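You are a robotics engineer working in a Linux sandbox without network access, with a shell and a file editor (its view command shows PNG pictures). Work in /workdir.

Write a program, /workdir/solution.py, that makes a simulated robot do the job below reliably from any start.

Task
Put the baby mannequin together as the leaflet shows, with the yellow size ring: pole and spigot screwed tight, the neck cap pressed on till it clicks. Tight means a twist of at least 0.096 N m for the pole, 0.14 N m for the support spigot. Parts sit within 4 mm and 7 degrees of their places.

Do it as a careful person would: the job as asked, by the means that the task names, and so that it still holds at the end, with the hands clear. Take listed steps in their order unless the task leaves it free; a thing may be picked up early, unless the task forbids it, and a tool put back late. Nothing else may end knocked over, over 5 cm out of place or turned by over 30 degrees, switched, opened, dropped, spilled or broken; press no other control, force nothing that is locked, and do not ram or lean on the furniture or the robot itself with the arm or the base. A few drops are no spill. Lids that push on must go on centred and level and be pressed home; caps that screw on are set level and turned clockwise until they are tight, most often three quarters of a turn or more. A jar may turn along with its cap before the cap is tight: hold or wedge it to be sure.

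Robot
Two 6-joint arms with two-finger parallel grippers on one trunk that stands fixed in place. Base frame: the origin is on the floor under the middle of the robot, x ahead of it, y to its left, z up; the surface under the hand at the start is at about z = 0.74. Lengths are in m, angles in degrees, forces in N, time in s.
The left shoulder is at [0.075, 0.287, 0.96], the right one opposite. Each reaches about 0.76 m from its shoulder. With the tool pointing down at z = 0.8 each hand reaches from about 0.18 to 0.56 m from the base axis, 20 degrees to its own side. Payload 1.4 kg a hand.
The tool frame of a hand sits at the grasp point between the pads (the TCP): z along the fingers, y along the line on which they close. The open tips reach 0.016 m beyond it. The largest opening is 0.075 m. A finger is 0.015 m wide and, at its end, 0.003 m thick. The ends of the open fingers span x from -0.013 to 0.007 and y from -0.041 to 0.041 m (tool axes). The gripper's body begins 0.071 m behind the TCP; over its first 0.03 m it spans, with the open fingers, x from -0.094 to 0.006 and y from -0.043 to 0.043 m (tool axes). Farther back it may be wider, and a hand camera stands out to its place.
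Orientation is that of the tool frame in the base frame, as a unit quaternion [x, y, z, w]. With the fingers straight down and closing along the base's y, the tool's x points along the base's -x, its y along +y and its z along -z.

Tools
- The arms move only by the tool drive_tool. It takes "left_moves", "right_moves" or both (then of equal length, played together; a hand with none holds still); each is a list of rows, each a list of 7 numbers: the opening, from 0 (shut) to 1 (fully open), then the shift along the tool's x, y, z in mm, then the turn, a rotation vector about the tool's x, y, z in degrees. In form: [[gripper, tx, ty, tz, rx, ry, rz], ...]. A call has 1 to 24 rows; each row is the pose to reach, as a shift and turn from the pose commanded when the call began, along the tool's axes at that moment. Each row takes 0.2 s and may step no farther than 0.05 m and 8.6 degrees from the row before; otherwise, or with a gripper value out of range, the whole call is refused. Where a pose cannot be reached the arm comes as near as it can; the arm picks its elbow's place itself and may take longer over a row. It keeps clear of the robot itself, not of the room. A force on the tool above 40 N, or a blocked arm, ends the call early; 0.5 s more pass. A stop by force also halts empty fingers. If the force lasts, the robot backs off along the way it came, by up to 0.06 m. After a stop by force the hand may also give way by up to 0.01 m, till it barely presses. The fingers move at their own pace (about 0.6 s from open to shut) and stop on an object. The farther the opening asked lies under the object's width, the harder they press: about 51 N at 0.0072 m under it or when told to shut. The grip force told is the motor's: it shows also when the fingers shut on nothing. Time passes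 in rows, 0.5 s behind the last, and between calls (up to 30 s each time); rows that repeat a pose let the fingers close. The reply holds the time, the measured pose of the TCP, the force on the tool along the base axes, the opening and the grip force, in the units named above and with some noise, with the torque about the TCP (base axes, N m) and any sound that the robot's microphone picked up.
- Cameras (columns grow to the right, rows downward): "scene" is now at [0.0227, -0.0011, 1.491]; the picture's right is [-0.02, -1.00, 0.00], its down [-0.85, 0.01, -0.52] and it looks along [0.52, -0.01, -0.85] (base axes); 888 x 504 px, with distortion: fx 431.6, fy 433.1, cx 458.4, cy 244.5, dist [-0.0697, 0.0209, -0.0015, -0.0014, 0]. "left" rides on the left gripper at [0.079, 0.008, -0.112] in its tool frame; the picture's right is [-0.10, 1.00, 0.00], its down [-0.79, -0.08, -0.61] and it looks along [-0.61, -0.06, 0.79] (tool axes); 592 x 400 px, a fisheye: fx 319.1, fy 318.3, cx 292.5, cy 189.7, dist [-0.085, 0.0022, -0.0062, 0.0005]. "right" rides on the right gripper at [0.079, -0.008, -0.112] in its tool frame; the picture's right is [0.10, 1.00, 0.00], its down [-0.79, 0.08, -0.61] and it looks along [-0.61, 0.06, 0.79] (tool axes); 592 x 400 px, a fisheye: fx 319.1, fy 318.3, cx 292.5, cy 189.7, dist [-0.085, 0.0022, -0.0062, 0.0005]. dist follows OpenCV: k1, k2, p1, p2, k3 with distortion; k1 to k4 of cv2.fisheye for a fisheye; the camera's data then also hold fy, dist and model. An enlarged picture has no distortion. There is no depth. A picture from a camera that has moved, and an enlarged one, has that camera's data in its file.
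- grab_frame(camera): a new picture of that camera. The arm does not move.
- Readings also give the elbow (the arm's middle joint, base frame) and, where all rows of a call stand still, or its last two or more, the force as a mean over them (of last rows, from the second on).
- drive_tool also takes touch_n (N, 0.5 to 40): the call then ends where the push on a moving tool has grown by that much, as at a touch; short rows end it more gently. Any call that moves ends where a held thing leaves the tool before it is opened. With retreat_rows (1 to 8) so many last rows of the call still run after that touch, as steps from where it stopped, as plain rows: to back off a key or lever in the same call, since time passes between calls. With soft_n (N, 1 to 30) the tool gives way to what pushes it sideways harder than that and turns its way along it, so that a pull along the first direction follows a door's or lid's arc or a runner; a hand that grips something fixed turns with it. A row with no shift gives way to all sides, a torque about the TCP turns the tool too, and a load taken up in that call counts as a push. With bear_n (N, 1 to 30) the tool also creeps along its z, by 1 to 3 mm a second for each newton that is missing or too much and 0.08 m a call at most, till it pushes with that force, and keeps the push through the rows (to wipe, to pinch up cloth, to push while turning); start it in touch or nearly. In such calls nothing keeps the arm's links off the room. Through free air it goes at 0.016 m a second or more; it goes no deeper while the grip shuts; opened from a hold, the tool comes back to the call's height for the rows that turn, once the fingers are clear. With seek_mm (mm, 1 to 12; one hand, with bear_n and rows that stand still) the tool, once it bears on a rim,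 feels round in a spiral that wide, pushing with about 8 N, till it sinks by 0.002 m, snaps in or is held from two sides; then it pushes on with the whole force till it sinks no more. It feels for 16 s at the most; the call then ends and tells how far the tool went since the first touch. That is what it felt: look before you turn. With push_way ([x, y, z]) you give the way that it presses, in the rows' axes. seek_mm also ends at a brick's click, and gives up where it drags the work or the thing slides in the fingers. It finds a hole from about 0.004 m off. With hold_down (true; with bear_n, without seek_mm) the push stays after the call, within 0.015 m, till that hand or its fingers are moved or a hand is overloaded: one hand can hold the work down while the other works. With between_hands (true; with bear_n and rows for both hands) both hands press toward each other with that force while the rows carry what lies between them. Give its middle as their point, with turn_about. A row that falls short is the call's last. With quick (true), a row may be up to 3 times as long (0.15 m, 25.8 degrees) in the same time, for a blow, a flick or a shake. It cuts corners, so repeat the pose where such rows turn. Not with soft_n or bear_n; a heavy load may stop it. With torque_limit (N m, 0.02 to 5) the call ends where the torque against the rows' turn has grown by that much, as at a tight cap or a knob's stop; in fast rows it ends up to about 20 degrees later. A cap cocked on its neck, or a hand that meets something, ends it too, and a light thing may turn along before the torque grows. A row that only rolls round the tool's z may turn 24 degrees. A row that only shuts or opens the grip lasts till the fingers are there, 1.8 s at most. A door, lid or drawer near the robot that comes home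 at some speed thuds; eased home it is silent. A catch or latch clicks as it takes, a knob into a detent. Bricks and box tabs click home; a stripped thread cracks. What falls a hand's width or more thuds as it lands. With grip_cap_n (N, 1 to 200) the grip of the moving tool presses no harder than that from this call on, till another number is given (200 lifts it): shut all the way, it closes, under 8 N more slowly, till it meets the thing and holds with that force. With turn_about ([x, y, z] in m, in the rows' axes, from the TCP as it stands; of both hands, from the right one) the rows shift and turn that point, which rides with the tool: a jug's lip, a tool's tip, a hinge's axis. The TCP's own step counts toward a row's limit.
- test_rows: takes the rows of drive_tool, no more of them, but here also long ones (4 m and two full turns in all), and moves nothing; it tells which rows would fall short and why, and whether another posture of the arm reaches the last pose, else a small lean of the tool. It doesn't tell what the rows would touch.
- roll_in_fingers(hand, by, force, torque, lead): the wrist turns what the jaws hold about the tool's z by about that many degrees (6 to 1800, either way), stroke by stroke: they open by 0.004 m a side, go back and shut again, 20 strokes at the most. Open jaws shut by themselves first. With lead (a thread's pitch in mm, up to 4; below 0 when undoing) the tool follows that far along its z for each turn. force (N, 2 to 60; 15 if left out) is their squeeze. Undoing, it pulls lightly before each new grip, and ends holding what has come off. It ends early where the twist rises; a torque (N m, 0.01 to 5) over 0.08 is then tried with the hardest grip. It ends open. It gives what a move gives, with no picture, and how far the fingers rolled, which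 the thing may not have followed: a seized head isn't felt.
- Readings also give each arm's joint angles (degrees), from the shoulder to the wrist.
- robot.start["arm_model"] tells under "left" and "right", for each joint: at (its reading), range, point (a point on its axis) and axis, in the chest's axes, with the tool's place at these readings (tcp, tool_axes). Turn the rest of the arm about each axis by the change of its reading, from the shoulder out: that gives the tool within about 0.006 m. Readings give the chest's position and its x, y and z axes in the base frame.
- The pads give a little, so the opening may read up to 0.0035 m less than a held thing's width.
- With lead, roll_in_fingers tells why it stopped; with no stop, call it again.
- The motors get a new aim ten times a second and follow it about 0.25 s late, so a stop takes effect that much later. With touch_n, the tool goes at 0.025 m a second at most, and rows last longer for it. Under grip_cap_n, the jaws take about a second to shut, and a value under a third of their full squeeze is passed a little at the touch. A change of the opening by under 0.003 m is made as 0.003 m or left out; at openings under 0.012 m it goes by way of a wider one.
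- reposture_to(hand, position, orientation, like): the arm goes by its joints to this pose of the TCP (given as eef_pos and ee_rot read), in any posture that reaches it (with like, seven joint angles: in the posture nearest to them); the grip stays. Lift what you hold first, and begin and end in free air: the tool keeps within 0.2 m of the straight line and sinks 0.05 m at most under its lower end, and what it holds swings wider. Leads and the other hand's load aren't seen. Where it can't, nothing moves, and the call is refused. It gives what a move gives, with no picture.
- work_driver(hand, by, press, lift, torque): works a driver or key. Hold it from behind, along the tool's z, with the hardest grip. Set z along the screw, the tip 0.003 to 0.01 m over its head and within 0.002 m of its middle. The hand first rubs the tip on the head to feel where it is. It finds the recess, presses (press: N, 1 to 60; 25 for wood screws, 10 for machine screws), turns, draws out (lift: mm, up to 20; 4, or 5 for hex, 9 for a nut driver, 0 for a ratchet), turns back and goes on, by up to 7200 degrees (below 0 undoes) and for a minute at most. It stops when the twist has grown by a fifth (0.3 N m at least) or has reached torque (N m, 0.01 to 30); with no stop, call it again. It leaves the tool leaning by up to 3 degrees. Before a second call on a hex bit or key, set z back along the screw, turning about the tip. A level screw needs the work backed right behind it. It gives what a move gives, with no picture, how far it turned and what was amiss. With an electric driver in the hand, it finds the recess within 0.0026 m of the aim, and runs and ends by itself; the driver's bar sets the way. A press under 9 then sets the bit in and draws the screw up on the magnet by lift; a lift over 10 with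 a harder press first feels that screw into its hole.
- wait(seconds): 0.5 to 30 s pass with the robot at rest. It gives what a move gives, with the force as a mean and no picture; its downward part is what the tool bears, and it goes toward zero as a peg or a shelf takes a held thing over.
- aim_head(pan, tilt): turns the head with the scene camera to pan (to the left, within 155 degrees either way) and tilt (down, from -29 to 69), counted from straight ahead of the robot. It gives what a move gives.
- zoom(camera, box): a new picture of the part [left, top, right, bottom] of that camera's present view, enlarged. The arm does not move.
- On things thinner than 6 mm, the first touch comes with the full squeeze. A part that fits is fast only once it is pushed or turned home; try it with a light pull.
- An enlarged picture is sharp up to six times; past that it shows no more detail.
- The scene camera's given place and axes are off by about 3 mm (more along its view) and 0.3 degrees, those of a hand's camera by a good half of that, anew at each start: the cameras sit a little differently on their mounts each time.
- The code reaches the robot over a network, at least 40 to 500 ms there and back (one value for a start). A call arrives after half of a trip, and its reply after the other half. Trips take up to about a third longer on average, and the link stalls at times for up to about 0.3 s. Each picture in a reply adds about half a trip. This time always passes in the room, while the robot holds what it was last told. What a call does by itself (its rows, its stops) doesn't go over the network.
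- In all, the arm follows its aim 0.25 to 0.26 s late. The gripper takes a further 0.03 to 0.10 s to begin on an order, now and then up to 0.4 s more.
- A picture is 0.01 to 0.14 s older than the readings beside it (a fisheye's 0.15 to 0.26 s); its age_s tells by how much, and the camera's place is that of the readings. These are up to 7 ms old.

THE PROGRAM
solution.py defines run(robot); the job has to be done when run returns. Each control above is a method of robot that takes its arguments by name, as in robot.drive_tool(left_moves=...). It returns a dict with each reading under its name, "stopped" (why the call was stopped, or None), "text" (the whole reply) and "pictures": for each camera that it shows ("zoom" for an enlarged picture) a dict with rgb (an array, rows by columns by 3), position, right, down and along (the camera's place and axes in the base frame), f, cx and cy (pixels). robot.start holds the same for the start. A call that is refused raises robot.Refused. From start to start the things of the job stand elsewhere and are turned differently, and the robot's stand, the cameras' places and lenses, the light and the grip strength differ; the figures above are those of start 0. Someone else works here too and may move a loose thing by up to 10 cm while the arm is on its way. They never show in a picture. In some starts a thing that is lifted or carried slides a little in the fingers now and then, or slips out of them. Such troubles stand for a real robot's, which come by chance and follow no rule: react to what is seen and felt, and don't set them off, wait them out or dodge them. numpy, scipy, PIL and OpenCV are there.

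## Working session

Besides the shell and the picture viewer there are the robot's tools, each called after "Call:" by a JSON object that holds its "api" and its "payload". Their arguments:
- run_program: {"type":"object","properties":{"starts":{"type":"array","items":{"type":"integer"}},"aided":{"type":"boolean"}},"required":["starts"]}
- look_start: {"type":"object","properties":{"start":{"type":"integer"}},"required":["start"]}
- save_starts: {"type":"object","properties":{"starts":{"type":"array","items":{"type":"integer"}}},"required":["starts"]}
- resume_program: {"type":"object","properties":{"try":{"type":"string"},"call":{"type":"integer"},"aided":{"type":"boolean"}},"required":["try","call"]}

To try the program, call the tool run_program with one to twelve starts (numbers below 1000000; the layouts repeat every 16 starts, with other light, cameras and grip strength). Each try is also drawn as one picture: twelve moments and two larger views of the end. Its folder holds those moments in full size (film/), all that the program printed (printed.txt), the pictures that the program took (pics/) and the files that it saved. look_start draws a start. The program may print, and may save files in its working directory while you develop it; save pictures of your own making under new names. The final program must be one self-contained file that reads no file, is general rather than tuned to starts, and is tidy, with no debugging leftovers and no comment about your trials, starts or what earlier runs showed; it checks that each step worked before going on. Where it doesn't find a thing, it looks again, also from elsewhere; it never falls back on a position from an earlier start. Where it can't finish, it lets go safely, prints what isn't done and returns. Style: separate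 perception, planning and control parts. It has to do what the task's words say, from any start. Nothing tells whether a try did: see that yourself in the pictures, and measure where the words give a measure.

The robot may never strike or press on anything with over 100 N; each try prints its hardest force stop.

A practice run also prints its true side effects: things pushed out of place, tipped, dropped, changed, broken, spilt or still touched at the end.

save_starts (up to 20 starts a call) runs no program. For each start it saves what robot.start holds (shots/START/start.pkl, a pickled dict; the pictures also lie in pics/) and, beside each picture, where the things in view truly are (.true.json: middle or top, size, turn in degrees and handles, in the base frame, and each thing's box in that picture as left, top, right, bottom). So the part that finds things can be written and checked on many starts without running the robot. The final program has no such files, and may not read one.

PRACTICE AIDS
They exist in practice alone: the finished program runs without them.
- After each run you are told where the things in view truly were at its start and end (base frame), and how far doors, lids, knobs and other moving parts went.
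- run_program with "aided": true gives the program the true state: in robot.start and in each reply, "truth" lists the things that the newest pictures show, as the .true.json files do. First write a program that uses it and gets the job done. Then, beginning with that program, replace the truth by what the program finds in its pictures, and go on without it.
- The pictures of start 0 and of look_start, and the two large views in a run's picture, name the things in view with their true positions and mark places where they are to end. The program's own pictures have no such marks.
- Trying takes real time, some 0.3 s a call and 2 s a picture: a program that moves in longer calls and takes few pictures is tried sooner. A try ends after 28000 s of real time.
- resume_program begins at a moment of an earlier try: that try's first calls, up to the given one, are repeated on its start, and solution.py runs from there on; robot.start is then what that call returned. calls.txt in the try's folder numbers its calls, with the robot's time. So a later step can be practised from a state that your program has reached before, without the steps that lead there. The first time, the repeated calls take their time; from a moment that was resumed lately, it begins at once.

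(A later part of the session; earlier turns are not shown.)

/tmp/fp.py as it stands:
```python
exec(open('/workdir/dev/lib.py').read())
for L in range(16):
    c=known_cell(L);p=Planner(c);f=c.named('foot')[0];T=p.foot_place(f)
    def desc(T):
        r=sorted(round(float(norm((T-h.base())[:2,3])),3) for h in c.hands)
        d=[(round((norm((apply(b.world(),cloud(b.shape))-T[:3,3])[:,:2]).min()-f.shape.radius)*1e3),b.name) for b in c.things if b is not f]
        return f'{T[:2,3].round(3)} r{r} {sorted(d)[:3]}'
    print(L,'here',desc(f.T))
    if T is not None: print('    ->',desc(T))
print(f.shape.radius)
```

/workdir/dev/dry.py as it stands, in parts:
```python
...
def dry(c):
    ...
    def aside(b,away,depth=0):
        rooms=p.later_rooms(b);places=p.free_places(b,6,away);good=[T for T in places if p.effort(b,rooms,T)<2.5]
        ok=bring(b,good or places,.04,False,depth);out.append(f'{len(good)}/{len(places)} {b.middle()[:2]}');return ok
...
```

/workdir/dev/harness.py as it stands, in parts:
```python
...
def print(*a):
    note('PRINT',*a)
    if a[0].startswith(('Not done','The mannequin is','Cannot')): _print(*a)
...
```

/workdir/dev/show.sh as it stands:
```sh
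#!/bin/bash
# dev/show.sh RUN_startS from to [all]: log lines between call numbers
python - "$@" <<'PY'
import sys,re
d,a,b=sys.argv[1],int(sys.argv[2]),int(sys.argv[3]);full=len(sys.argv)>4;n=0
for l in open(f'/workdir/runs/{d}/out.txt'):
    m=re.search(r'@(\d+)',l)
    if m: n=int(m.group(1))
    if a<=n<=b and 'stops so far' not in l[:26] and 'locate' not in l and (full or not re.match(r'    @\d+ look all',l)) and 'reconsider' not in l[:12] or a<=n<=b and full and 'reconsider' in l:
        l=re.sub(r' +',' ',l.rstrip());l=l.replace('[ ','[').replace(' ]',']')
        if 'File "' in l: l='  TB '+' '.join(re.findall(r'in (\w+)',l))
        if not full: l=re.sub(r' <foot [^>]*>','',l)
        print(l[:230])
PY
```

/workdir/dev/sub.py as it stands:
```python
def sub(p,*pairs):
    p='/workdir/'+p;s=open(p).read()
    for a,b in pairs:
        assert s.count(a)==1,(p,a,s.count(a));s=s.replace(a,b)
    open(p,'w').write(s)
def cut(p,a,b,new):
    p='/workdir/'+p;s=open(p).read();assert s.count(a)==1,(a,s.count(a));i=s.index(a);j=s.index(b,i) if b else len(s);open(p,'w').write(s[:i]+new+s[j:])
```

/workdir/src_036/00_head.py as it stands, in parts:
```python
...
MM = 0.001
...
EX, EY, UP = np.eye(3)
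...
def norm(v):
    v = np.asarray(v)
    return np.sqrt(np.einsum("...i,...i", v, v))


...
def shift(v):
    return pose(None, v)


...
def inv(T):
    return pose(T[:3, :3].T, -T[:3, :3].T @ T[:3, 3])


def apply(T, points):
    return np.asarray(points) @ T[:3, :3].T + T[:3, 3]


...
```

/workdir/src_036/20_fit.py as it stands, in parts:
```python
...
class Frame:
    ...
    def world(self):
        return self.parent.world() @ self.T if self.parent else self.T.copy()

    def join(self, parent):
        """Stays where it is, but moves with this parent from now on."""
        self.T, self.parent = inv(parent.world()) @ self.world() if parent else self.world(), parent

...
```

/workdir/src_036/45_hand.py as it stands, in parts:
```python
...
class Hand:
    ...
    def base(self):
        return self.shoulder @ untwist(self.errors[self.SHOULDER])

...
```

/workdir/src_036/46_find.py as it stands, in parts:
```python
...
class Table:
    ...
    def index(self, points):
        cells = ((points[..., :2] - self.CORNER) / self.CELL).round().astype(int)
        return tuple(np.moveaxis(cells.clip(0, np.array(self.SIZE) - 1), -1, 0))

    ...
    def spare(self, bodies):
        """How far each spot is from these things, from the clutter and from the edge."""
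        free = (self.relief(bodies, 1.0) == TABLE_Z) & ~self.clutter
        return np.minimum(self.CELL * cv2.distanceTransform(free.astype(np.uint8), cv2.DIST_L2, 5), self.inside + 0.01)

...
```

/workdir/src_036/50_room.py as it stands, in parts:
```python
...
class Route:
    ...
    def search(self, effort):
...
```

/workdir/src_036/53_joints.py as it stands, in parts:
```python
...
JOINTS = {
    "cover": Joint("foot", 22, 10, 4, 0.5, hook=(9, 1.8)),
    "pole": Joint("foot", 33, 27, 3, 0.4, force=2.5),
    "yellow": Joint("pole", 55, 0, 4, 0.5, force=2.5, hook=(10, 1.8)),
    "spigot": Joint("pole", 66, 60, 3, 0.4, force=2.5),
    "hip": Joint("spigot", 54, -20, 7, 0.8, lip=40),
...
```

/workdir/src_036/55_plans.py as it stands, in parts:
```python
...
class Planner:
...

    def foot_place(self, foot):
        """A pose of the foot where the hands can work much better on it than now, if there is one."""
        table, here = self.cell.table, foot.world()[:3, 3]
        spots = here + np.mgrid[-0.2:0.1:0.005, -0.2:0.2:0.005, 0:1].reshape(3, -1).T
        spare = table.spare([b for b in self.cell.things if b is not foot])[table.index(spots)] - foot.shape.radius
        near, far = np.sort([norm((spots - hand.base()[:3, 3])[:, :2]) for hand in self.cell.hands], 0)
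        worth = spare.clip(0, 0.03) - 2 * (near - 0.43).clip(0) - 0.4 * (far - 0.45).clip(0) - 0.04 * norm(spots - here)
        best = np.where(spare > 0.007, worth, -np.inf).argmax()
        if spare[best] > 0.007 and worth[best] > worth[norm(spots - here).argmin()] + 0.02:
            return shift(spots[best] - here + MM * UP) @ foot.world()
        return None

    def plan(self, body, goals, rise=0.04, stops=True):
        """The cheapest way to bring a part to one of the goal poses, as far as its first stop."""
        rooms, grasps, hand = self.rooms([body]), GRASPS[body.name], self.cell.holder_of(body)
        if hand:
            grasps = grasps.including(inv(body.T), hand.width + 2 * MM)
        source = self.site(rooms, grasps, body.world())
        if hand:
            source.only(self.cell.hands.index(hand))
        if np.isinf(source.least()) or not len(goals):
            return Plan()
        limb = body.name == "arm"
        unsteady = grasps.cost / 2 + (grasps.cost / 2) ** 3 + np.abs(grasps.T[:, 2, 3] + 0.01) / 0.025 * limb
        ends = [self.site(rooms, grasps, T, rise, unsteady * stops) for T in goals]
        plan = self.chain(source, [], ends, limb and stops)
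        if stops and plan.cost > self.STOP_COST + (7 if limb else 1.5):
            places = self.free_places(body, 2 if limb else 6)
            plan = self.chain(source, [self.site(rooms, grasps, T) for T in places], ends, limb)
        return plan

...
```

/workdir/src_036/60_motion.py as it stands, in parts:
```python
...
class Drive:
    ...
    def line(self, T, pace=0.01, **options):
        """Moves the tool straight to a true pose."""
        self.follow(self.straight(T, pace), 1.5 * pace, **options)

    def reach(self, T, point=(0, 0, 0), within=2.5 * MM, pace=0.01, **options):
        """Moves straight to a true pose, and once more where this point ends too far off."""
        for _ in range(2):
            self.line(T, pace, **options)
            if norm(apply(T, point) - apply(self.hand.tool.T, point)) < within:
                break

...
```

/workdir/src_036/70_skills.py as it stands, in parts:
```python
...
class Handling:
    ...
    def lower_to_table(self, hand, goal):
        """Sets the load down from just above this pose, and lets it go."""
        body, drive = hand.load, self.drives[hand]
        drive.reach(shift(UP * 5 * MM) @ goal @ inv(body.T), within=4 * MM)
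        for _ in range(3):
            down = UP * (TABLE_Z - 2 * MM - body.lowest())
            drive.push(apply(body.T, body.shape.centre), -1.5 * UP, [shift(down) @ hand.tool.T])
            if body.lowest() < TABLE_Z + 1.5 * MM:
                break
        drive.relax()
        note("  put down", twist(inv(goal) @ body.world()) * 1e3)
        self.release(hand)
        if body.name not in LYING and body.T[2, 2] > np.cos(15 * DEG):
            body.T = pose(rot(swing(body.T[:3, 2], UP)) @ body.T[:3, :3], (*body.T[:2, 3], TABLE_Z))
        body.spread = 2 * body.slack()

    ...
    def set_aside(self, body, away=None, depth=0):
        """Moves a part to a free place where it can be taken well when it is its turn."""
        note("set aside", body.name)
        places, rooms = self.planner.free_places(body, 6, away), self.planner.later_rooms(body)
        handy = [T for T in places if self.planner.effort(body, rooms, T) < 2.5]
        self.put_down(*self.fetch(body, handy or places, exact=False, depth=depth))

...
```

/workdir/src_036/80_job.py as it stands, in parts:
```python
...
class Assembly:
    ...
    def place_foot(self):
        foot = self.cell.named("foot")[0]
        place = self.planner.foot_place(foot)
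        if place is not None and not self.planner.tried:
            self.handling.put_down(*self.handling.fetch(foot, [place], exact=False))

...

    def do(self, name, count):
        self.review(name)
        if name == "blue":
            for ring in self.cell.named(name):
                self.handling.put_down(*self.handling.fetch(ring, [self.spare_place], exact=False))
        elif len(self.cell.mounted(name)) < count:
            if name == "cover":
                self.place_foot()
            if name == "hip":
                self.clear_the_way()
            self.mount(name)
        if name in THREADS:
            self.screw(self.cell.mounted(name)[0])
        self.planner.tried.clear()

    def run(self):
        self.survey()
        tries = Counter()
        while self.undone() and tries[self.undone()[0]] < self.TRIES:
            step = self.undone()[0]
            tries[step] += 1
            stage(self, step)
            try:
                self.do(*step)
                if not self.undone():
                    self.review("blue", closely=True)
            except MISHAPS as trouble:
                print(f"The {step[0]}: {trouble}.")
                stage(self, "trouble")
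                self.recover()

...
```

View /tmp/a.png

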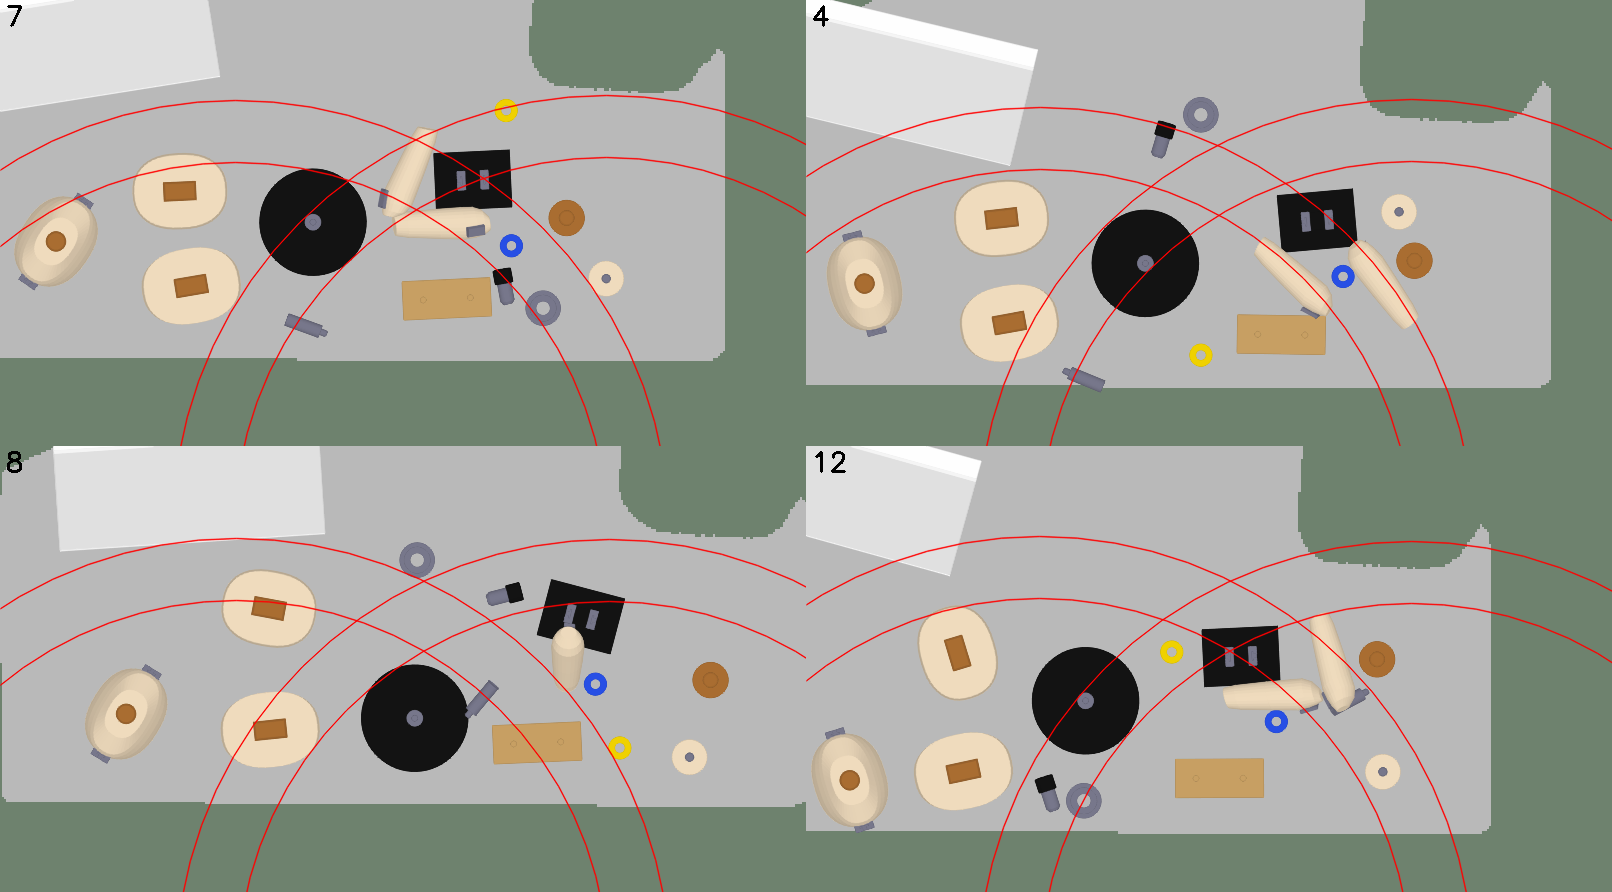

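```bash
cd /workdir; export OMP_NUM_THREADS=1 OPENBLAS_NUM_THREADS=1; cat src/15_parts.py | tail -30; cat src/53_joints.py; cat dev/sub.py; grep -n "def cloud" -A12 src/*.py
```

```text
    "chest": Shape(torso([(72.2, 57.2, 0), (73.3, 55.4, 29), (74.4, 50.3, 60), (74.1, 43.2, 82.4),
                          (69.4, 38.2, 95.4), (38.9, 28.1, 115.3)]),
                   rod(WOOD, [(14.9, 115.3), (14.9, 132.8), (12.1, 137)]), *slots(75.3, 85)),
    "arm": Shape(limb(), box(STEEL, (0, 3), (-7.4, 7.4), (0, 27))),
    "neck": Shape(rod(CREAM, [(27.15, 0), (27, 34)], sides=40),
                  rod(STEEL, [(5.9, 34), (5.9, 41), (4.5, 43)], sides=20)),
    "cap": Shape(rod(WOOD, [(27.6, 0), (27.6, 10)], sides=40),
                 rod(WOOD, [(11.8, 10), (6.8, 13.8), (11.1, 18), (11.1, 25), (9.1, 26.7)], sides=24)),
    "board": Shape(box(BOARD, (-70, 70), (-30, 30), (0, 11.2)),
                   *[rod(BOARD, [(3.8, 11.2), (3.8, 23), (2.8, 24)], sides=16, at=shift(EX * side * 38 * MM))
                     for side in (1, -1)]),
    "holder": Shape(box(BLACK, (-60, 60), (-45, 45), (0, 6.3)),
                    box(BLACK, (-11.4, 11.4), (-13.2, 13.2), (6.3, 148.6)), *slots(16, 155)),
    "leaflet": Shape(box(PAPER, (0, 3), (-213, 213), (2, 306), turn(EY * 31 * DEG)),
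                     box(PAPER, (0, 190), (-213, 213), (0, 3))),
}

MASSES = {"foot": 1.35, "cover": 0.05, "pole": 0.09, "yellow": 0.015, "blue": 0.015, "spigot": 0.08, "hip": 0.28,
          "waist": 0.15, "chest": 0.38, "arm": 0.05, "neck": 0.03, "cap": 0.02}

# The sections of a finger in the tool frame: z, from x, to x, thickness.
FINGER = np.array([(-54, -60, 12, 18.5), (-40, -42.3, 10.7, 14.4), (-20, -31, 8.7, 8), (0, -18.4, 6.5, 4.8),
                   (13, -7.6, 6.2, 3.2), (16, -4.4, 6.1, 2.3)])


def finger(side):
    """One finger with its gripping face at y = 0."""
    rings = [[(high, t, z), (low, t, z), (low, 0, z), (high, 0, z)] for z, low, high, t in FINGER]
    rings = np.array([[np.mean(rings[0], 0)] * 4, *rings, [np.mean(rings[-1], 0)] * 4]) * MM
    return Shape((BLACK, rings if side > 0 else (rings * [1, -1, 1])[:, ::-1]))

# ======================================================================================
# Planning: how the parts go together
# ======================================================================================

class Joint:
    """A part goes straight down onto its host: heights in mm, in the host's frame.

    mouth is where the two first meet, lip the height of that spot on the part, seat the height
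    of the part's origin when it is home, and bite how deep it must be to count as entered.
    """

    def __init__(self, host, mouth, seat, bite, within, lip=0.0, ways=0, force=4.0, aside=0.0, hook=(0, 0)):
        self.host, self.ways, self.force = host, ways, force
        self.tilt, self.offset = hook[0] * DEG, hook[1] * MM
        self.bite, self.within = bite * MM, within * MM
        self.lip = np.array([0, 0, lip]) * MM
        self.seat = shift(np.array([aside, 0, seat]) * MM)
        self.travel = (mouth - seat - lip) * MM
        self.rise = self.travel + (lip + 20) * MM


JOINTS = {
    "cover": Joint("foot", 22, 10, 4, 0.5, hook=(9, 1.8)),
    "pole": Joint("foot", 33, 27, 3, 0.4, force=2.5),
    "yellow": Joint("pole", 55, 0, 4, 0.5, force=2.5, hook=(10, 1.8)),
    "spigot": Joint("pole", 66, 60, 3, 0.4, force=2.5),
    "hip": Joint("spigot", 54, -20, 7, 0.8, lip=40),
    "waist": Joint("hip", 134.3, 110.3, 7, 0.8, ways=2),
    "chest": Joint("waist", 94.3, 70.3, 7, 0.8, ways=2),
    "arm": Joint("chest", 85, 54, 7, 0.3, ways=2, aside=76.3, force=6, hook=(-7, 2.0)),
    "neck": Joint("chest", 137, 115.3, 6.5, 0.7),
    "cap": Joint("neck", 43, 34, 2.5, 0.4),
}
ORDER = tuple(JOINTS)
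# For the screwed parts: the twist that counts as tight (N m), and the height at which they are turned.
THREADS = {"pole": (0.096, 42 * MM), "spigot": (0.14, 13 * MM)}
PITCH, TURNS = 1.25 * MM, 4


def seats(name, host):
    """The poses in which a part is home on its host; the hip is to face the robot."""
    T = host.world() @ (spins(2) if name == "arm" else spins(1)) @ JOINTS[name].seat
    return poses(rot(UP * np.pi / 2), T[:, :3, 3]) if name == "hip" else T
def sub(p,*pairs):
    p='/workdir/'+p;s=open(p).read()
    for a,b in pairs:
        assert s.count(a)==1,(p,a,s.count(a));s=s.replace(a,b)
    open(p,'w').write(s)
def cut(p,a,b,new):
    p='/workdir/'+p;s=open(p).read();assert s.count(a)==1,(a,s.count(a));i=s.index(a);j=s.index(b,i) if b else len(s);open(p,'w').write(s[:i]+new+s[j:])
src/10_shapes.py:114:def cloud(shape, spacing=2.5 * MM):
src/10_shapes.py-115-    return shape.surface(min(int(shape.areas.sum() / spacing ** 2), 20000))[0]
```

```bash
cd /workdir; export OMP_NUM_THREADS=1 OPENBLAS_NUM_THREADS=1; python - <<'E'
import sys;sys.path.insert(0,'dev')
from sub import *
cut('src/55_plans.py','    def foot_place(self, foot):','    def plan(self, body','''    def foot_place(self, foot):
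        """A pose of the foot where the hands can work much better on it, if any, and the small parts that lie there."""
        table, here = self.cell.table, foot.world()[:3, 3]
        spots = here + np.mgrid[-0.2:0.1:0.005, -0.2:0.2:0.005, 0:1].reshape(3, -1).T
        others = [b for b in self.cell.things if b is not foot]
        small = [b for b in others if b.name in JOINTS and b.shape.radius < 0.05]
        spare, *gaps = (table.spare(bodies)[table.index(spots)] - foot.shape.radius
                        for bodies in [[b for b in others if b not in small]] + [[b] for b in small])
        crowded = np.reshape(gaps, (-1, len(spots))) < np.minimum(spare, 0.025)
        near, far = np.sort([norm((spots - hand.base()[:3, 3])[:, :2]) for hand in self.cell.hands], 0)
        worth = spare.clip(0, 0.03) - 2 * (near - 0.43).clip(0) - 0.4 * (far - 0.45).clip(0) - 0.04 * norm(spots - here)
        offers = np.where(spare > 0.014, worth - 0.025 * crowded.sum(0), -np.inf)
        best = offers.argmax()
        if offers[best] < worth[norm(spots - here).argmin()] + 0.02:
            return None, []
        return shift(spots[best] - here + MM * UP) @ foot.world(), list(itertools.compress(small, crowded[:, best]))

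''')
sub('src/80_job.py',('''        place = self.planner.foot_place(foot)
        if place is not None and not self.planner.tried:
            self.handling.put_down''','''        place, in_the_way = self.planner.foot_place(foot)
        for body in in_the_way:
            self.handling.set_aside(body, place[:3, 3])
        if place is not None:
            self.handling.put_down'''),
('''    def do(self, name, count):''','''    def do(self, name, count, attempt):'''),
('''            if name == "cover":
                self.place_foot()''','''            if name == "cover" and attempt < self.TRIES / 2:
                self.place_foot()'''),
('self.do(*step)','self.do(*step, tries[step])'))
sub('src/70_skills.py',('''        body, drive = hand.load, self.drives[hand]
        drive.reach(shift(UP * 5 * MM) @ goal @ inv(body.T), within=4 * MM)
''','''        body, drive = hand.load, self.drives[hand]
        if norm(apply(body.world() - goal, body.shape.centre)[:2]) > 5 * MM:
            drive.line(shift(UP * 0.035) @ goal @ inv(body.T))
        drive.reach(shift(UP * 5 * MM) @ goal @ inv(body.T), within=4 * MM)
'''))
sub('dev/dry.py',("""T=p.foot_place(f)
    if T is not None:""","""T,way=p.foot_place(f)
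    for o in way: out.append(f'[off {o.name}');aside(o,T[:3,3]);out.append(']')
    if T is not None:"""))
E
sed -i 's/T=p.foot_place(f)/T,way=p.foot_place(f)/; s/print(.    ->.,desc(T))/print("    ->",desc(T),[b.name for b in way])/' /tmp/fp.py; python /tmp/fp.py
```

```text
0 here [0.403 0.008] r[0.451, 0.453] [(10, 'arm'), (53, 'pole'), (65, 'hip')]
    -> [ 0.388 -0.012] r[0.428, 0.454] [(34, 'arm'), (35, 'pole'), (51, 'board')] []
1 here [0.424 0.123] r[0.402, 0.547] [(-3, 'pole'), (38, 'cover'), (39, 'hip')]
2 here [0.522 0.112] r[0.481, 0.618] [(27, 'yellow'), (64, 'cover'), (72, 'pole')]
    -> [0.482 0.152] r[0.429, 0.616] [(27, 'pole'), (45, 'cover'), (68, 'yellow')] []
3 here [0.487 0.175] r[0.437, 0.641] [(23, 'spigot'), (28, 'cover'), (59, 'waist')]
    -> [0.347 0.14 ] r[0.321, 0.529] [(-86, 'cover'), (26, 'spigot'), (28, 'board')] ['cover']
4 here [0.496 0.133] r[0.479, 0.613] [(70, 'yellow'), (75, 'hip'), (82, 'waist')]
    -> [0.436 0.138] r[0.422, 0.575] [(26, 'yellow'), (53, 'hip'), (57, 'pole')] []
5 here [0.503 0.122] r[0.466, 0.601] [(63, 'cover'), (68, 'spigot'), (73, 'arm')]
    -> [0.403 0.072] r[0.401, 0.496] [(-47, 'cover'), (32, 'board'), (68, 'arm')] ['cover']
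6 here [0.506 0.154] r[0.471, 0.645] [(35, 'cover'), (56, 'waist'), (59, 'yellow')]
    -> [0.396 0.159] r[0.366, 0.576] [(27, 'pole'), (44, 'hip'), (73, 'board')] []
7 here [0.562 0.176] r[0.519, 0.686] [(24, 'arm'), (42, 'arm'), (57, 'hip')]
    -> [0.442 0.151] r[0.412, 0.586] [(-38, 'pole'), (34, 'board'), (57, 'hip')] ['pole']
8 here [0.482 0.012] r[0.5, 0.519] [(-4, 'pole'), (40, 'board'), (69, 'hip')]
    -> [0.432 0.067] r[0.428, 0.518] [(16, 'hip'), (62, 'pole'), (96, 'board')] []
9 here [0.507 0.054] r[0.513, 0.564] [(25, 'spigot'), (62, 'cover'), (63, 'yellow')]
    -> [0.407 0.064] r[0.422, 0.498] [(-33, 'yellow'), (29, 'board'), (112, 'spigot')] ['yellow']
10 here [0.475 0.117] r[0.452, 0.578] [(49, 'hip'), (56, 'cover'), (67, 'board')]
    -> [0.41  0.092] r[0.406, 0.516] [(30, 'board'), (64, 'hip'), (126, 'cover')] []
11 here [0.385 0.01 ] r[0.432, 0.456] [(-9, 'arm'), (41, 'board'), (57, 'cover')]
12 here [0.51 0.23] r[0.442, 0.689] [(46, 'spigot'), (48, 'cover'), (56, 'yellow')]
    -> [0.485 0.18 ] r[0.429, 0.635] [(33, 'board'), (33, 'cover'), (33, 'yellow')] []
13 here [0.554 0.121] r[0.521, 0.647] [(45, 'cover'), (57, 'arm'), (63, 'waist')]
    -> [0.454 0.131] r[0.425, 0.582] [(-25, 'cover'), (25, 'pole'), (36, 'hip')] ['cover']
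14 here [0.462 0.157] r[0.421, 0.61] [(54, 'board'), (58, 'hip'), (86, 'waist')]
15 here [0.455 0.018] r[0.495, 0.503] [(-11, 'arm'), (67, 'holder'), (81, 'waist')]
    -> [ 0.39  -0.017] r[0.43, 0.466] [(26, 'arm'), (66, 'board'), (75, 'holder')] []
0.08658696540473051
```

```bash
cd /workdir; export OMP_NUM_THREADS=1 OPENBLAS_NUM_THREADS=1; sed -i 's/worth - 0.025 \* crowded.sum(0)/worth - 0.05 * crowded.sum(0)/; s/np.where(spare > 0.014, worth/np.where((spare > 0.014) \& (near > 0.36), worth/' src/55_plans.py; python /tmp/fp.py | grep -e '->' -B1 | grep -v '^--'; (timeout 500 python dev/dry.py 7 13 2 > /tmp/d1.txt &  timeout 500 python dev/dry.py 8 9 4 > /tmp/d2.txt; wait; cat /tmp/d1.txt /tmp/d2.txt)
```

```text
0 here [0.403 0.008] r[0.451, 0.453] [(10, 'arm'), (53, 'pole'), (65, 'hip')]
    -> [ 0.388 -0.012] r[0.428, 0.454] [(34, 'arm'), (35, 'pole'), (51, 'board')] []
2 here [0.522 0.112] r[0.481, 0.618] [(27, 'yellow'), (64, 'cover'), (72, 'pole')]
    -> [0.482 0.152] r[0.429, 0.616] [(27, 'pole'), (45, 'cover'), (68, 'yellow')] []
4 here [0.496 0.133] r[0.479, 0.613] [(70, 'yellow'), (75, 'hip'), (82, 'waist')]
    -> [0.436 0.138] r[0.422, 0.575] [(26, 'yellow'), (53, 'hip'), (57, 'pole')] []
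5 here [0.503 0.122] r[0.466, 0.601] [(63, 'cover'), (68, 'spigot'), (73, 'arm')]
    -> [0.453 0.127] r[0.418, 0.57] [(28, 'cover'), (57, 'hip'), (88, 'arm')] []
6 here [0.506 0.154] r[0.471, 0.645] [(35, 'cover'), (56, 'waist'), (59, 'yellow')]
    -> [0.396 0.159] r[0.366, 0.576] [(27, 'pole'), (44, 'hip'), (73, 'board')] []
7 here [0.562 0.176] r[0.519, 0.686] [(24, 'arm'), (42, 'arm'), (57, 'hip')]
    -> [0.442 0.151] r[0.412, 0.586] [(-38, 'pole'), (34, 'board'), (57, 'hip')] ['pole']
8 here [0.482 0.012] r[0.5, 0.519] [(-4, 'pole'), (40, 'board'), (69, 'hip')]
    -> [0.432 0.067] r[0.428, 0.518] [(16, 'hip'), (62, 'pole'), (96, 'board')] []
9 here [0.507 0.054] r[0.513, 0.564] [(25, 'spigot'), (62, 'cover'), (63, 'yellow')]
    -> [0.467 0.174] r[0.43, 0.62] [(28, 'hip'), (34, 'waist'), (34, 'yellow')] []
10 here [0.475 0.117] r[0.452, 0.578] [(49, 'hip'), (56, 'cover'), (67, 'board')]
    -> [0.41  0.092] r[0.406, 0.516] [(30, 'board'), (64, 'hip'), (126, 'cover')] []
12 here [0.51 0.23] r[0.442, 0.689] [(46, 'spigot'), (48, 'cover'), (56, 'yellow')]
    -> [0.485 0.18 ] r[0.429, 0.635] [(33, 'board'), (33, 'cover'), (33, 'yellow')] []
13 here [0.554 0.121] r[0.521, 0.647] [(45, 'cover'), (57, 'arm'), (63, 'waist')]
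    -> [0.454 0.131] r[0.425, 0.582] [(-25, 'cover'), (25, 'pole'), (36, 'hip')] ['cover']
15 here [0.455 0.018] r[0.495, 0.503] [(-11, 'arm'), (67, 'holder'), (81, 'waist')]
    -> [ 0.39  -0.017] r[0.43, 0.466] [(26, 'arm'), (66, 'board'), (75, 'holder')] []
7 [off pole 0.1R 64/64 [ 0.53 -0.4 ] ] foot [0.442 0.151] 0.3L r[0.41, 0.59] | cover 2.9R | pole 4.0R, 0.4L sl235 | yellow 6.1R | spigot 1.7L sl235 [early arm 1.3L 227/265 [ 0.42 -0.21] ] | hip 0.3L (38s) | waist 0.5L | chest 1.0L | arm 4.3RL | arm 3.8LR | neck 4.9R, 1.4L | cap 5.2R, 1.5L
13 [off cover 0.2R 6/6 [ 0.42 -0.41] ] foot [0.454 0.131] 0.3L r[0.42, 0.58] | cover 2.9R | pole 1.1L sl230 | yellow 1.7R | spigot 5.4R, 0.4R sl230 | hip 0.4L | waist 0.9L | chest 1.3L | arm 7.7R, 0.4R | arm 7.8RL | neck 1.5L | cap 5.3R, 1.7L
2 foot [0.482 0.152] 0.1L r[0.43, 0.62] | cover 2.4L | pole 0.8L sl230 | yellow 1.4L | spigot 4.2R, 0.4L sl230 | hip 0.5L | waist 0.5L | chest 1.4L | arm 7.8RL | arm 6.9LR | neck 5.1R, 1.5L | cap 5.7R, 1.6L
8 foot [0.432 0.067] 0.2L r[0.43, 0.52] | cover nudge l [-0.102  0.027] t63 3.3L | pole 0.3L sl235 | yellow 1.3R | spigot 4.7R sl235 | hip 0.4L | waist 0.7L | chest 1.1L | arm 0.1R | arm missing | neck 2.7R | cap 4.1R
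9 foot [0.467 0.174] 0.3L r[0.43, 0.62] | cover 5.6L | pole 6.5R, 0.3L sl235 | yellow 1.0L | spigot 0.7L sl235 | hip 0.4L | waist 4.4L, 0.4L | chest 1.1L | arm 0.4R | arm 9.5R, 2.0L | neck 1.6L | cap 5.2R, 1.6L
4 foot [0.436 0.138] 0.1L r[0.42, 0.58] | cover nudge l [-0.102  0.027] t63 3.7L | pole 6.4L, 0.7L sl235 | yellow 1.1L | spigot 1.1L sl235 | hip 0.4L | waist 0.5L | chest 1.1L | arm 4.0LR | arm 10.3RL | neck 5.3R, 1.6L | cap 5.2R, 1.6L
```

```bash
cd /workdir; for s in 102 104 106 107 108 109; do echo "== $s"; awk '/@[0-9]+/{match($0,/@[0-9]+/);n=substr($0,RSTART,RLENGTH)} /^PRINT/{print n, $0}' runs/036_start$s/out.txt | cut -c1-200; done
```

```text
== 102
@510 PRINT The hip: found no way to handle the arm.
@772 PRINT The arm: the arm is not where it was.
@1027 PRINT The mannequin is put together.
== 104
@837 PRINT The arm: the arm is not where it was.
@864 PRINT The arm: a pose is out of reach.
@1075 PRINT The mannequin is put together.
== 106
@345 PRINT The spigot: the spigot has slipped out of the fingers.
@800 PRINT The arm: the fingers have missed the arm.
@1032 PRINT The mannequin is put together.
== 107
@118 PRINT The pole: a pose is out of reach.
@939 PRINT The mannequin is put together.
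== 108
@73 PRINT The cover: the cover is not where it was.
@287 PRINT The pole: the pole does not go on.
@1000 PRINT The arm: the arm does not go on.
@1287 PRINT The mannequin is put together.
== 109
@980 PRINT The arm: the arm does not go on.
@1203 PRINT The mannequin is put together.
```

```bash
cd /workdir; dev/show.sh 036_start108 130 340 | cut -c1-200
```

```text
 align 0.72 [0.72]
 @131 seen True [-0.08 -0.02 -11.47] of 12 [-0.3 0.2 0.3]
 align 0.77 [0.78]
 seat True 0.24 0.96 <cover [484 175 756] y169 t0 err [-7.2 -1.1 0.6] t1>
===== pole1 @137 sim 208 real 415 cpu 80
set aside arm
plan arm @143 cpu99 0.4 ['r w46 t34'] True [350 -347 741]
 trimmed [0.6 -0.05 0.47 -2.19 -5.83 -4.27]
 width 44.6 45.87 58.2
 @160 look* all 0.75 r2.2 arm [0.73, 0.65] n75 d0.9/0.6 <arm [567 -182 805] y-51 t73 err [-5.4 -2. -0.3] t74>
plan arm @160 cpu109 0.02 ['r w47 t38'] True [350 -347 741]
 put down [-1.79 -1.75 3.45 -3.61 8. 8.51]
plan pole @172 cpu112 0.94 ['r w18 t35'] True [476 173 767]
plan pole @176 cpu115 2.42 ['r w18 t39'] True [476 173 767]
plan pole @180 cpu118 3.19 ['r w18 t37'] True [476 173 767]
 trimmed [1.81 1.69 -3.34 -3.71 4.78 3.58]
 width 17.3 18.0 58.5
 @201 look* all 0.76 r0.8 pole [0.63, 0.63, 0.36] n41 d0.1/1.5 <pole [508 -199 790] y-156 t90 err [-8.7 7.4 -0.4] t91>
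plan pole @201 cpu122 0.61 ['r w19 t35'] True [476 173 767]
 @210 hover [-1.34 2.94 8.46] of 6 [-1. -0.8 -1.1]
 @222 hover [-2.57 -3.71 12.17] of 6 [-1.9 -2.5 -1.6]
 @231 look* all 0.72 r0.6 pole [0.65, 0.45] n18 d0.1/0.7 <pole [483 178 815] y-153 t1 err [-6.5 -1. -11.3] t179> foot [0.75, 0.72] n192 d0.3/0.5
 @231 hover [-1.4 -1.86 8.7] of 6 [-0.7 0.2 -1.3]
 @236 lowered [0.47 0.21 -1.93] of 6 [-2. -3.4 4.4]
 @237 stirred [-2.64 -4.23 -2.32] of 6 [-1.5 -0.3 3.6]
 @238 stirred [-6.46 -7.69 -1.81] of 6 [-3. -4.2 2.5]
 @242 look* all 0.75 r2.3 pole [0.67, 0.54, 0.0] n20 d0.2/1.4 <pole [484 183 820] y-153 t2 err [-6.7 -0.9 -10.9] t180> foot [0.76, 0.72, 0.86] n232 d0.8/0.5
 @246 hover [-1.74 -0.74 9.63] of 6 [0.5 0.6 -1.2]
 @252 hover [-3.18 0.08 10.88] of 6 [1.3 2.2 -0.2]
 @255 lowered [0.58 -0.67 -2.3] of 6 [-2.5 -2.2 4.5]
 @256 stirred [-0.22 -2.54 -2.46] of 6 [-0.6 0.3 3.3]
 @257 stirred [-4.66 -3.63 -2.14] of 6 [-3.1 -2.3 4.5]
 @265 hover [-2.09 -1.54 9.06] of 6 [0.4 0. -1.3]
 @269 hover [-3.31 -1.32 10.63] of 6 [1. 1. -1.6]
 @272 lowered [0.08 -2.04 -2.38] of 6 [-1.9 -2.8 3.1]
 @273 stirred [-2.63 -0.05 -2.39] of 6 [-1.2 -2.1 4.3]
 @274 stirred [-5.75 -2.55 -1.87] of 6 [-2.8 -4.1 3.4]
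 @282 hover [-2.38 -0.26 7.69] of 6 [-0.1 -0.5 -0.5]
 @285 lowered [0.37 -0.45 -2.02] of 6 [-2.7 -4. 4.6]
 @286 stirred [-1.62 -3.75 -2.38] of 6 [-0.9 0.5 3.7]
 @287 stirred [-2.89 -5.48 -1.68] of 6 [-2.2 -3.6 2.5]
PRINT The pole: the pole does not go on.
  TB do run
===== trouble @288 sim 430 real 804 cpu 133
 put down [2.63 1.12 -1.19 3.71 -1.94 3.87]
 @303 look* DENIED all 0.12 pole [0.12] n3 d0.3/0.9 <pole [373 -142 749] y-121 t90 err [19.5 0. 44.2] t91>
 @303 look* all 0.38 pole [0.38] n9 d1.8/1.6 <pole [373 -142 749] y-121 t90 err [6. -22. 41.] t91>
===== pole1 @304 sim 459 real 847 cpu 137
plan pole @309 cpu138 0.25 ['r w18 t31'] True [476 174 767]
plan pole @313 cpu140 2.14 ['r w18 t29'] True [476 174 767]
 trimmed [4.19 -1.31 -1.52 4.28 10.46 8.65]
 width 17.0 18.0 57.4
 @334 look* all 0.78 r1.0 pole [0.69, 0.44, 0.62] n50 d0.7/0.7 <pole [372 -143 790] y-121 t90 err [-4.7 -1.3 -0.1] t89>
 @334 look* all 0.78 r1.0 pole [0.72, 0.48, 0.61] n51 d0.7/0.8 <pole [372 -143 790] y-121 t90 err [-4.7 -1.3 -0.] t89>
 @334 look* all 0.77 r1.0 pole [0.61, 0.35, 0.65] n49 d1.1/3.2 <pole [372 -143 790] y-121 t90 err [-14. 4.4 0.1] t92>
plan pole @334 cpu146 0.05 ['r w19 t31'] True [476 174 767]
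```

```bash
cd /workdir; dev/show.sh 036_start108 865 1130 | cut -c1-170
```

```text
 @874 look* all 0.76 l0.6 arm [0.78, 0.61] n63 d1.1/0.3 <arm [435 -259 944] y-125 t24 err [-4.4 -1.7 1.3] t24>
plan arm @874 cpu248 5.07 ['l w49 t84', 'r w42 t90'] True [472 97 1031]
 @877 look* all 0.74 l0.8 arm [0.79, 0.52] n60 d0.5/0.7 <arm [426 -75 1084] y-86 t15 err [-6.2 -0.9 1.8] t16>
 @882 look* all 0.67 l1.1 r1.2 arm [0.77, 0.72, 0.51] n103 d0.2/0.2 <arm [426 -75 1084] y-86 t15 err [-5.5 -1. 1.6] t15>
 @886 look* all 0.68 l0.1 r0.7 arm [0.75, 0.71, 0.53] n94 d0.2/0.4 <arm [426 -75 1085] y-86 t15 err [-5.4 -0.8 0.8] t15>
 trimmed [0.79 0.17 -0.77 -2.47 -2.46 4.64]
 width 40.6 42.09 57.3
 @896 look* all 0.65 r0.9 arm [0.68, 0.62] n53 d2.6/1.9 <arm [425 -75 1084] y-87 t16 err [-5. -0.4 1.2] t16>
plan arm @896 cpu254 2.42 ['r w43 t70'] True [472 97 1031]
 @900 look* all 0.62 r1.5 arm [0.62, 0.55, 0.63] n54 d3.1/4.8 <arm [477 62 1048] y-93 t1 err [-6.2 -0.4 0.9] t1> foot [0.53, 0.02, 0.71] n104 d0.4/0.1
 @905 look* all 0.60 r0.9 arm [0.69, 0.59, 0.61] n56 d0.4/0.4 <arm [470 58 1034] y-100 t5 err [-6.1 -0.6 1.9] t7> foot [0.47, 0.1, 0.68] n113 d1.0/0.4
 @905 hover [2.9 2.33 6.49] of 31 [-1.2 0.3 0.5]
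 @917 look* all 0.64 r0.9 arm [0.69, 0.54, 0.66] n58 d1.8/3.0 <arm [470 59 1036] y-100 t4 err [-6. -0.4 2.1] t7> foot [0.56, 0.04, 0.69] n110 d0.7/0.1
 @917 hover [3.17 0.97 8.5] of 31 [0. -0.3 0.1]
 @920 lowered [0.96 -0.81 0.33] of 31 [-2.8 -2.5 2.]
 @921 drawn [-5.34 0.27 0.5] of 31 [-2.4 -1.9 0.7]
 @925 look* all 0.66 r0.3 arm [0.68, 0.69, 0.65] n57 d2.1/3.4 <arm [476 59 1041] y-102 t5 err [-6.1 0.2 2.4] t8> foot [0.63, 0.0, 0.69] n106 d0.2/0.8
 @930 look* all 0.59 r0.5 arm [0.66, 0.61, 0.64] n56 d0.6/0.7 <arm [475 59 1035] y-101 t4 err [-6.4 -0.4 2.] t7> foot [0.46, 0.01, 0.7] n115 d0.4/0.4
 @930 hover [2.42 0.48 7.44] of 31 [-0.6 -2. 0.8]
 @940 look* all 0.59 r0.4 arm [0.65, 0.63, 0.64] n56 d0.2/0.3 <arm [474 58 1034] y-101 t5 err [-6.5 0.2 1.7] t8> foot [0.45, 0.35, 0.68] n114 d0.5/0.2
 @940 hover [3.36 0.96 6.32] of 31 [-0.7 0.1 0.3]
 @944 look* all 0.59 r0.4 arm [0.63, 0.72, 0.65] n56 d0.4/0.8 <arm [473 58 1033] y-101 t5 err [-5.2 0.2 1.9] t8> foot [0.44, 0.62, 0.67] n113 d0.4/0.1
 @944 hover [3.13 1.13 5.58] of 31 [-1.8 -1.5 -0.4]
 @947 lowered [1.96 -0.76 0.92] of 31 [-1.9 -0.9 1.6]
 @948 drawn [-6.98 1.87 0.32] of 31 [-1.1 -0.8 1.9]
 @952 look* all 0.66 r0.4 arm [0.68, 0.72, 0.64] n57 d3.0/5.5 <arm [482 58 1042] y-102 t4 err [-5.7 -0.4 1.4] t6> foot [0.62, 0.0, 0.69] n111 d0.6/0.6
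 @957 look* all 0.63 r0.9 arm [0.67, 0.61, 0.65] n56 d1.0/2.3 <arm [475 59 1036] y-100 t4 err [-6.3 0.1 2.1] t6> foot [0.51, 0.85, 0.7] n110 d0.5/0.0
 @957 hover [4.53 -0.02 8.71] of 31 [-1.1 0.1 -0.4]
 @961 look* all 0.62 r0.1 arm [0.61, 0.63, 0.67] n56 d0.4/1.0 <arm [476 59 1037] y-100 t4 err [-6.4 0. 2.2] t6> foot [0.55, 0.04, 0.69] n109 d0.2/0.1
 @961 hover [3.28 -0.03 9.79] of 31 [-0.1 -0.8 0.1]
 @973 look* all 0.59 r0.5 arm [0.68, 0.61, 0.64] n56 d1.0/0.5 <arm [475 58 1036] y-101 t4 err [-6.1 0.2 1.8] t7> foot [0.44, 0.19, 0.7] n111 d0.4/0.0
 @973 hover [3.39 0.4 7.83] of 31 [0.3 0. -0.2]
 @977 lowered [0.7 -1.74 0.54] of 31 [-2.8 -3.1 2.5]
 @978 drawn [-7.86 0.64 0.71] of 31 [-4. -2. 1.2]
 @982 look* all 0.65 r0.8 arm [0.64, 0.77, 0.61] n54 d0.2/0.3 <arm [487 61 1042] y-101 t4 err [-6.2 -0.1 1.9] t8> foot [0.61, 0.76, 0.7] n112 d0.3/0.5
 @987 look* all 0.61 r0.7 arm [0.62, 0.6, 0.68] n57 d0.4/0.5 <arm [478 59 1036] y-99 t4 err [-6. -0.3 1.6] t7> foot [0.49, 0.28, 0.7] n112 d0.2/0.2
 @987 hover [2.84 0.46 8.3] of 31 [1.1 1. -0.1]
 @996 look* all 0.61 r0.1 arm [0.65, 0.68, 0.68] n58 d0.2/0.1 <arm [477 58 1035] y-99 t4 err [-5.8 0.5 2.] t7> foot [0.5, 0.29, 0.69] n117 d0.2/0.0
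 @996 hover [3.6 0.63 7.89] of 31 [0. 0.3 0.2]
 @999 lowered [0.17 -0.38 0.75] of 31 [-2.8 -2.1 2.7]
 @1000 drawn [-9.08 2.84 0.16] of 31 [-3.3 -0.6 1.2]
PRINT The arm: the arm does not go on.
  TB do run
===== trouble @1001 sim 1469 real 2377 cpu 265
 put down [0.34 -1.38 -2.92 -0.88 -14.12 2.28]
===== arm1 @1014 sim 1498 real 2420 cpu 272
 pairings [[6.29, 7.36], [6.06, 0.18]]
plan arm @1019 cpu276 0.18 ['r w49 t19'] True [478 97 1031]
 trimmed [-1.02 0.47 -0.33 8.14 -1.73 -1.62]
 width 46.8 49.33 57.9
plan arm @1033 cpu281 0.16 ['r w49 t19'] True [478 97 1031]
 @1038 look* all 0.70 r1.2 arm [0.73, 0.72, 0.6] n81 d0.8/1.0 <arm [486 61 1047] y-86 t1 err [-5. -0.8 1.] t1> foot [0.66, 0.87, 0.73] n100 d1.2/0.1
 @1043 look* all 0.69 r1.2 arm [0.71, 0.69, 0.65] n80 d1.2/1.7 <arm [479 60 1034] y-87 t7 err [-4.5 -0.2 0.3] t8> foot [0.65, 0.79, 0.71] n103 d0.2/0.0
 @1043 hover [2.69 -0.2 5.52] of 31 [-0.3 1.6 -1.3]
 @1047 look* all 0.67 r1.0 arm [0.75, 0.49, 0.63] n79 d0.9/1.5 <arm [480 58 1033] y-87 t7 err [-5.3 -0.1 0.5] t8> foot [0.62, 0.84, 0.72] n106 d0.3/0.0
 @1047 hover [2.24 1.15 4.36] of 31 [-0.3 -0.8 -1.3]
 @1059 look* all 0.68 r0.6 arm [0.73, 0.58, 0.62] n78 d0.4/0.7 <arm [478 60 1035] y-86 t7 err [-3.8 -0.2 0.7] t7> foot [0.66, 0.82, 0.71] n103 d0.5/0.0
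 @1059 hover [3.66 0.12 7.34] of 31 [0.1 0.2 0.5]
 @1064 lowered [1.43 -0.25 -5.34] of 31 [-0.8 -0.4 -0.4]
 @1065 drawn [-4.05 0.49 -12.15] of 31 [2.3 1.6 -0.7]
 @1067 slid 0 [-1.69 -1.05 -30.22] of 31 [-0.6 -0.9 1.]
 @1071 look* all 0.68 r1.0 arm [0.72, 0.55, 0.7] n70 d1.8/1.5 <arm [488 60 999] y-88 t2 err [-4.5 -0.7 0.2] t1> foot [0.57, 0.58, 0.73] n127 d2.6/0.3
 align 0.65 [0.67]
 @1071 seen True [0.41 0.29 -29.95] of 31 [0.7 0.7 -0.6]
 @1075 look* DENIED all 0.10 arm [0.1] n4 d2.6/2.0 <arm [488 62 997] y-85 t3 err [-30. -41.3 13.9] t1>
 @1075 look* DENIED all 0.21 arm [0.21] n10 d2.0/0.8 <arm [488 62 997] y-85 t3 err [-7.2 -47.5 15.] t1>
 align 0.7 [0.7]
 seat True 1.88 1.7 <arm [488 62 997] y-85 t3 err [-4.5 -0.3 0.7] t2> <chest [479 173 1046] y-85 t0 err [-5.4 0.4 -0.3] t0>
===== arm2 @1077 sim 1571 real 2553 cpu 288
plan arm @1084 cpu290 9.73 ['l w40 t31'] True [467 249 1031]
plan arm @1089 cpu298 8.89 ['l w37 t23'] True [467 249 1031]
 trimmed [-0.19 -0.47 -1.05 -0.3 6.56 2.65]
 width 34.6 36.77 57.9
plan arm @1107 cpu306 6.06 ['l w37 t21'] True [467 249 1031]
 @1113 look* all 0.59 l1.8 arm [0.68, 0.73, 0.64] n53 d2.0/0.8 <arm [471 290 1051] y99 t1 err [-6.2 0.3 1.4] t0> foot [0.45, 0.43, 0.73] n106 d0.5/0.5
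 @1118 look* all 0.55 l0.5 arm [0.54, 0.87, 0.53] n42 d2.1/1.9 <arm [461 286 1036] y96 t8 err [-6.6 0. 0.3] t8> foot [0.45, 0.44, 0.75] n119 d0.9/0.5
 @1118 look* all 0.56 l0.4 arm [0.63, 0.81, 0.57] n45 d3.9/2.8 <arm [461 286 1036] y96 t8 err [-5.9 0.7 -1.3] t10> foot [0.44, 0.11, 0.75] n118 d1.0/0.5
 @1118 hover [3.5 -0.01 7.54] of 31 [0.5 1.3 -1.2]
 @1129 look* all 0.56 l0.4 arm [0.65, 0.34, 0.54] n43 d2.6/2.0 <arm [461 285 1035] y95 t9 err [-6.4 1. -1.] t10> foot [0.45, 0.0, 0.75] n117 d0.3/0.2
 @1129 hover [4.03 0.35 6.24] of 31 [0. 0. -1.4]
 @1130 lowered [1.75 -0.09 -4.14] of 31 [-1.4 -0.8 0.4]
```

```bash
cd /workdir; cat > dev/armyaw.py <<'E'
import sys,re,glob
for d in sorted(sum([glob.glob(f'/workdir/runs/{r}_start*') for r in sys.argv[1:]],[])):
    chest=None;ay=None;out=[];inarm=False
    for l in open(d+'/out.txt'):
        m=re.search(r'<chest \[[^\]]*\] y(-?\d+)',l)
        if m: chest=int(m.group(1))
        if l.startswith('====='): inarm=l.startswith('===== arm'); out.append('|') if inarm else None
        m=re.search(r'<arm \[[^\]]*\] y(-?\d+)',l)
        if m: ay=int(m.group(1))
        if inarm and ' lowered' in l and chest is not None: out.append(str((ay-chest+90)%180-90))
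        if inarm and 'seen True' in l: out.append('ok')
        if inarm and 'plan arm' in l and l.count(' w')>1 and (not out or out[-1]!='H'): out.append('H')
    print(d[-8:],' '.join(out))
E
python dev/armyaw.py 035 036
```

```text
_start81 | H -2 ok | H -3 ok
_start82 | H 0 ok | H 0 ok
_start83 | -1 ok | H 1 ok
_start84 | -4 ok | H 1 ok ok ok
_start86 | H 1 ok | | H -5 ok
_start87 | H 0 ok | H -4 ok
_start88 | 0 ok | | | | | | | | H
_start89 | -3 ok | 0
_start94 
_start95 | -1 ok | 1 ok
start101 | 0 | H 1 ok
start102 | H 1 ok | | H -2 ok ok ok
start103 
start104 | -2 ok | | H | H -2 ok
start106 | H -2 ok | H | H 1 ok
start107 | H 0 ok | H -1 ok
start108 | H -9 -10 -10 -8 | 5 ok | 0 ok
start109 | H 4 ok | H -2 3 6 1 | 2 ok
start110 | H -1 ok | H -8 -5 -1 2 ok
_start96 | 2 ok | H -1 ok
```

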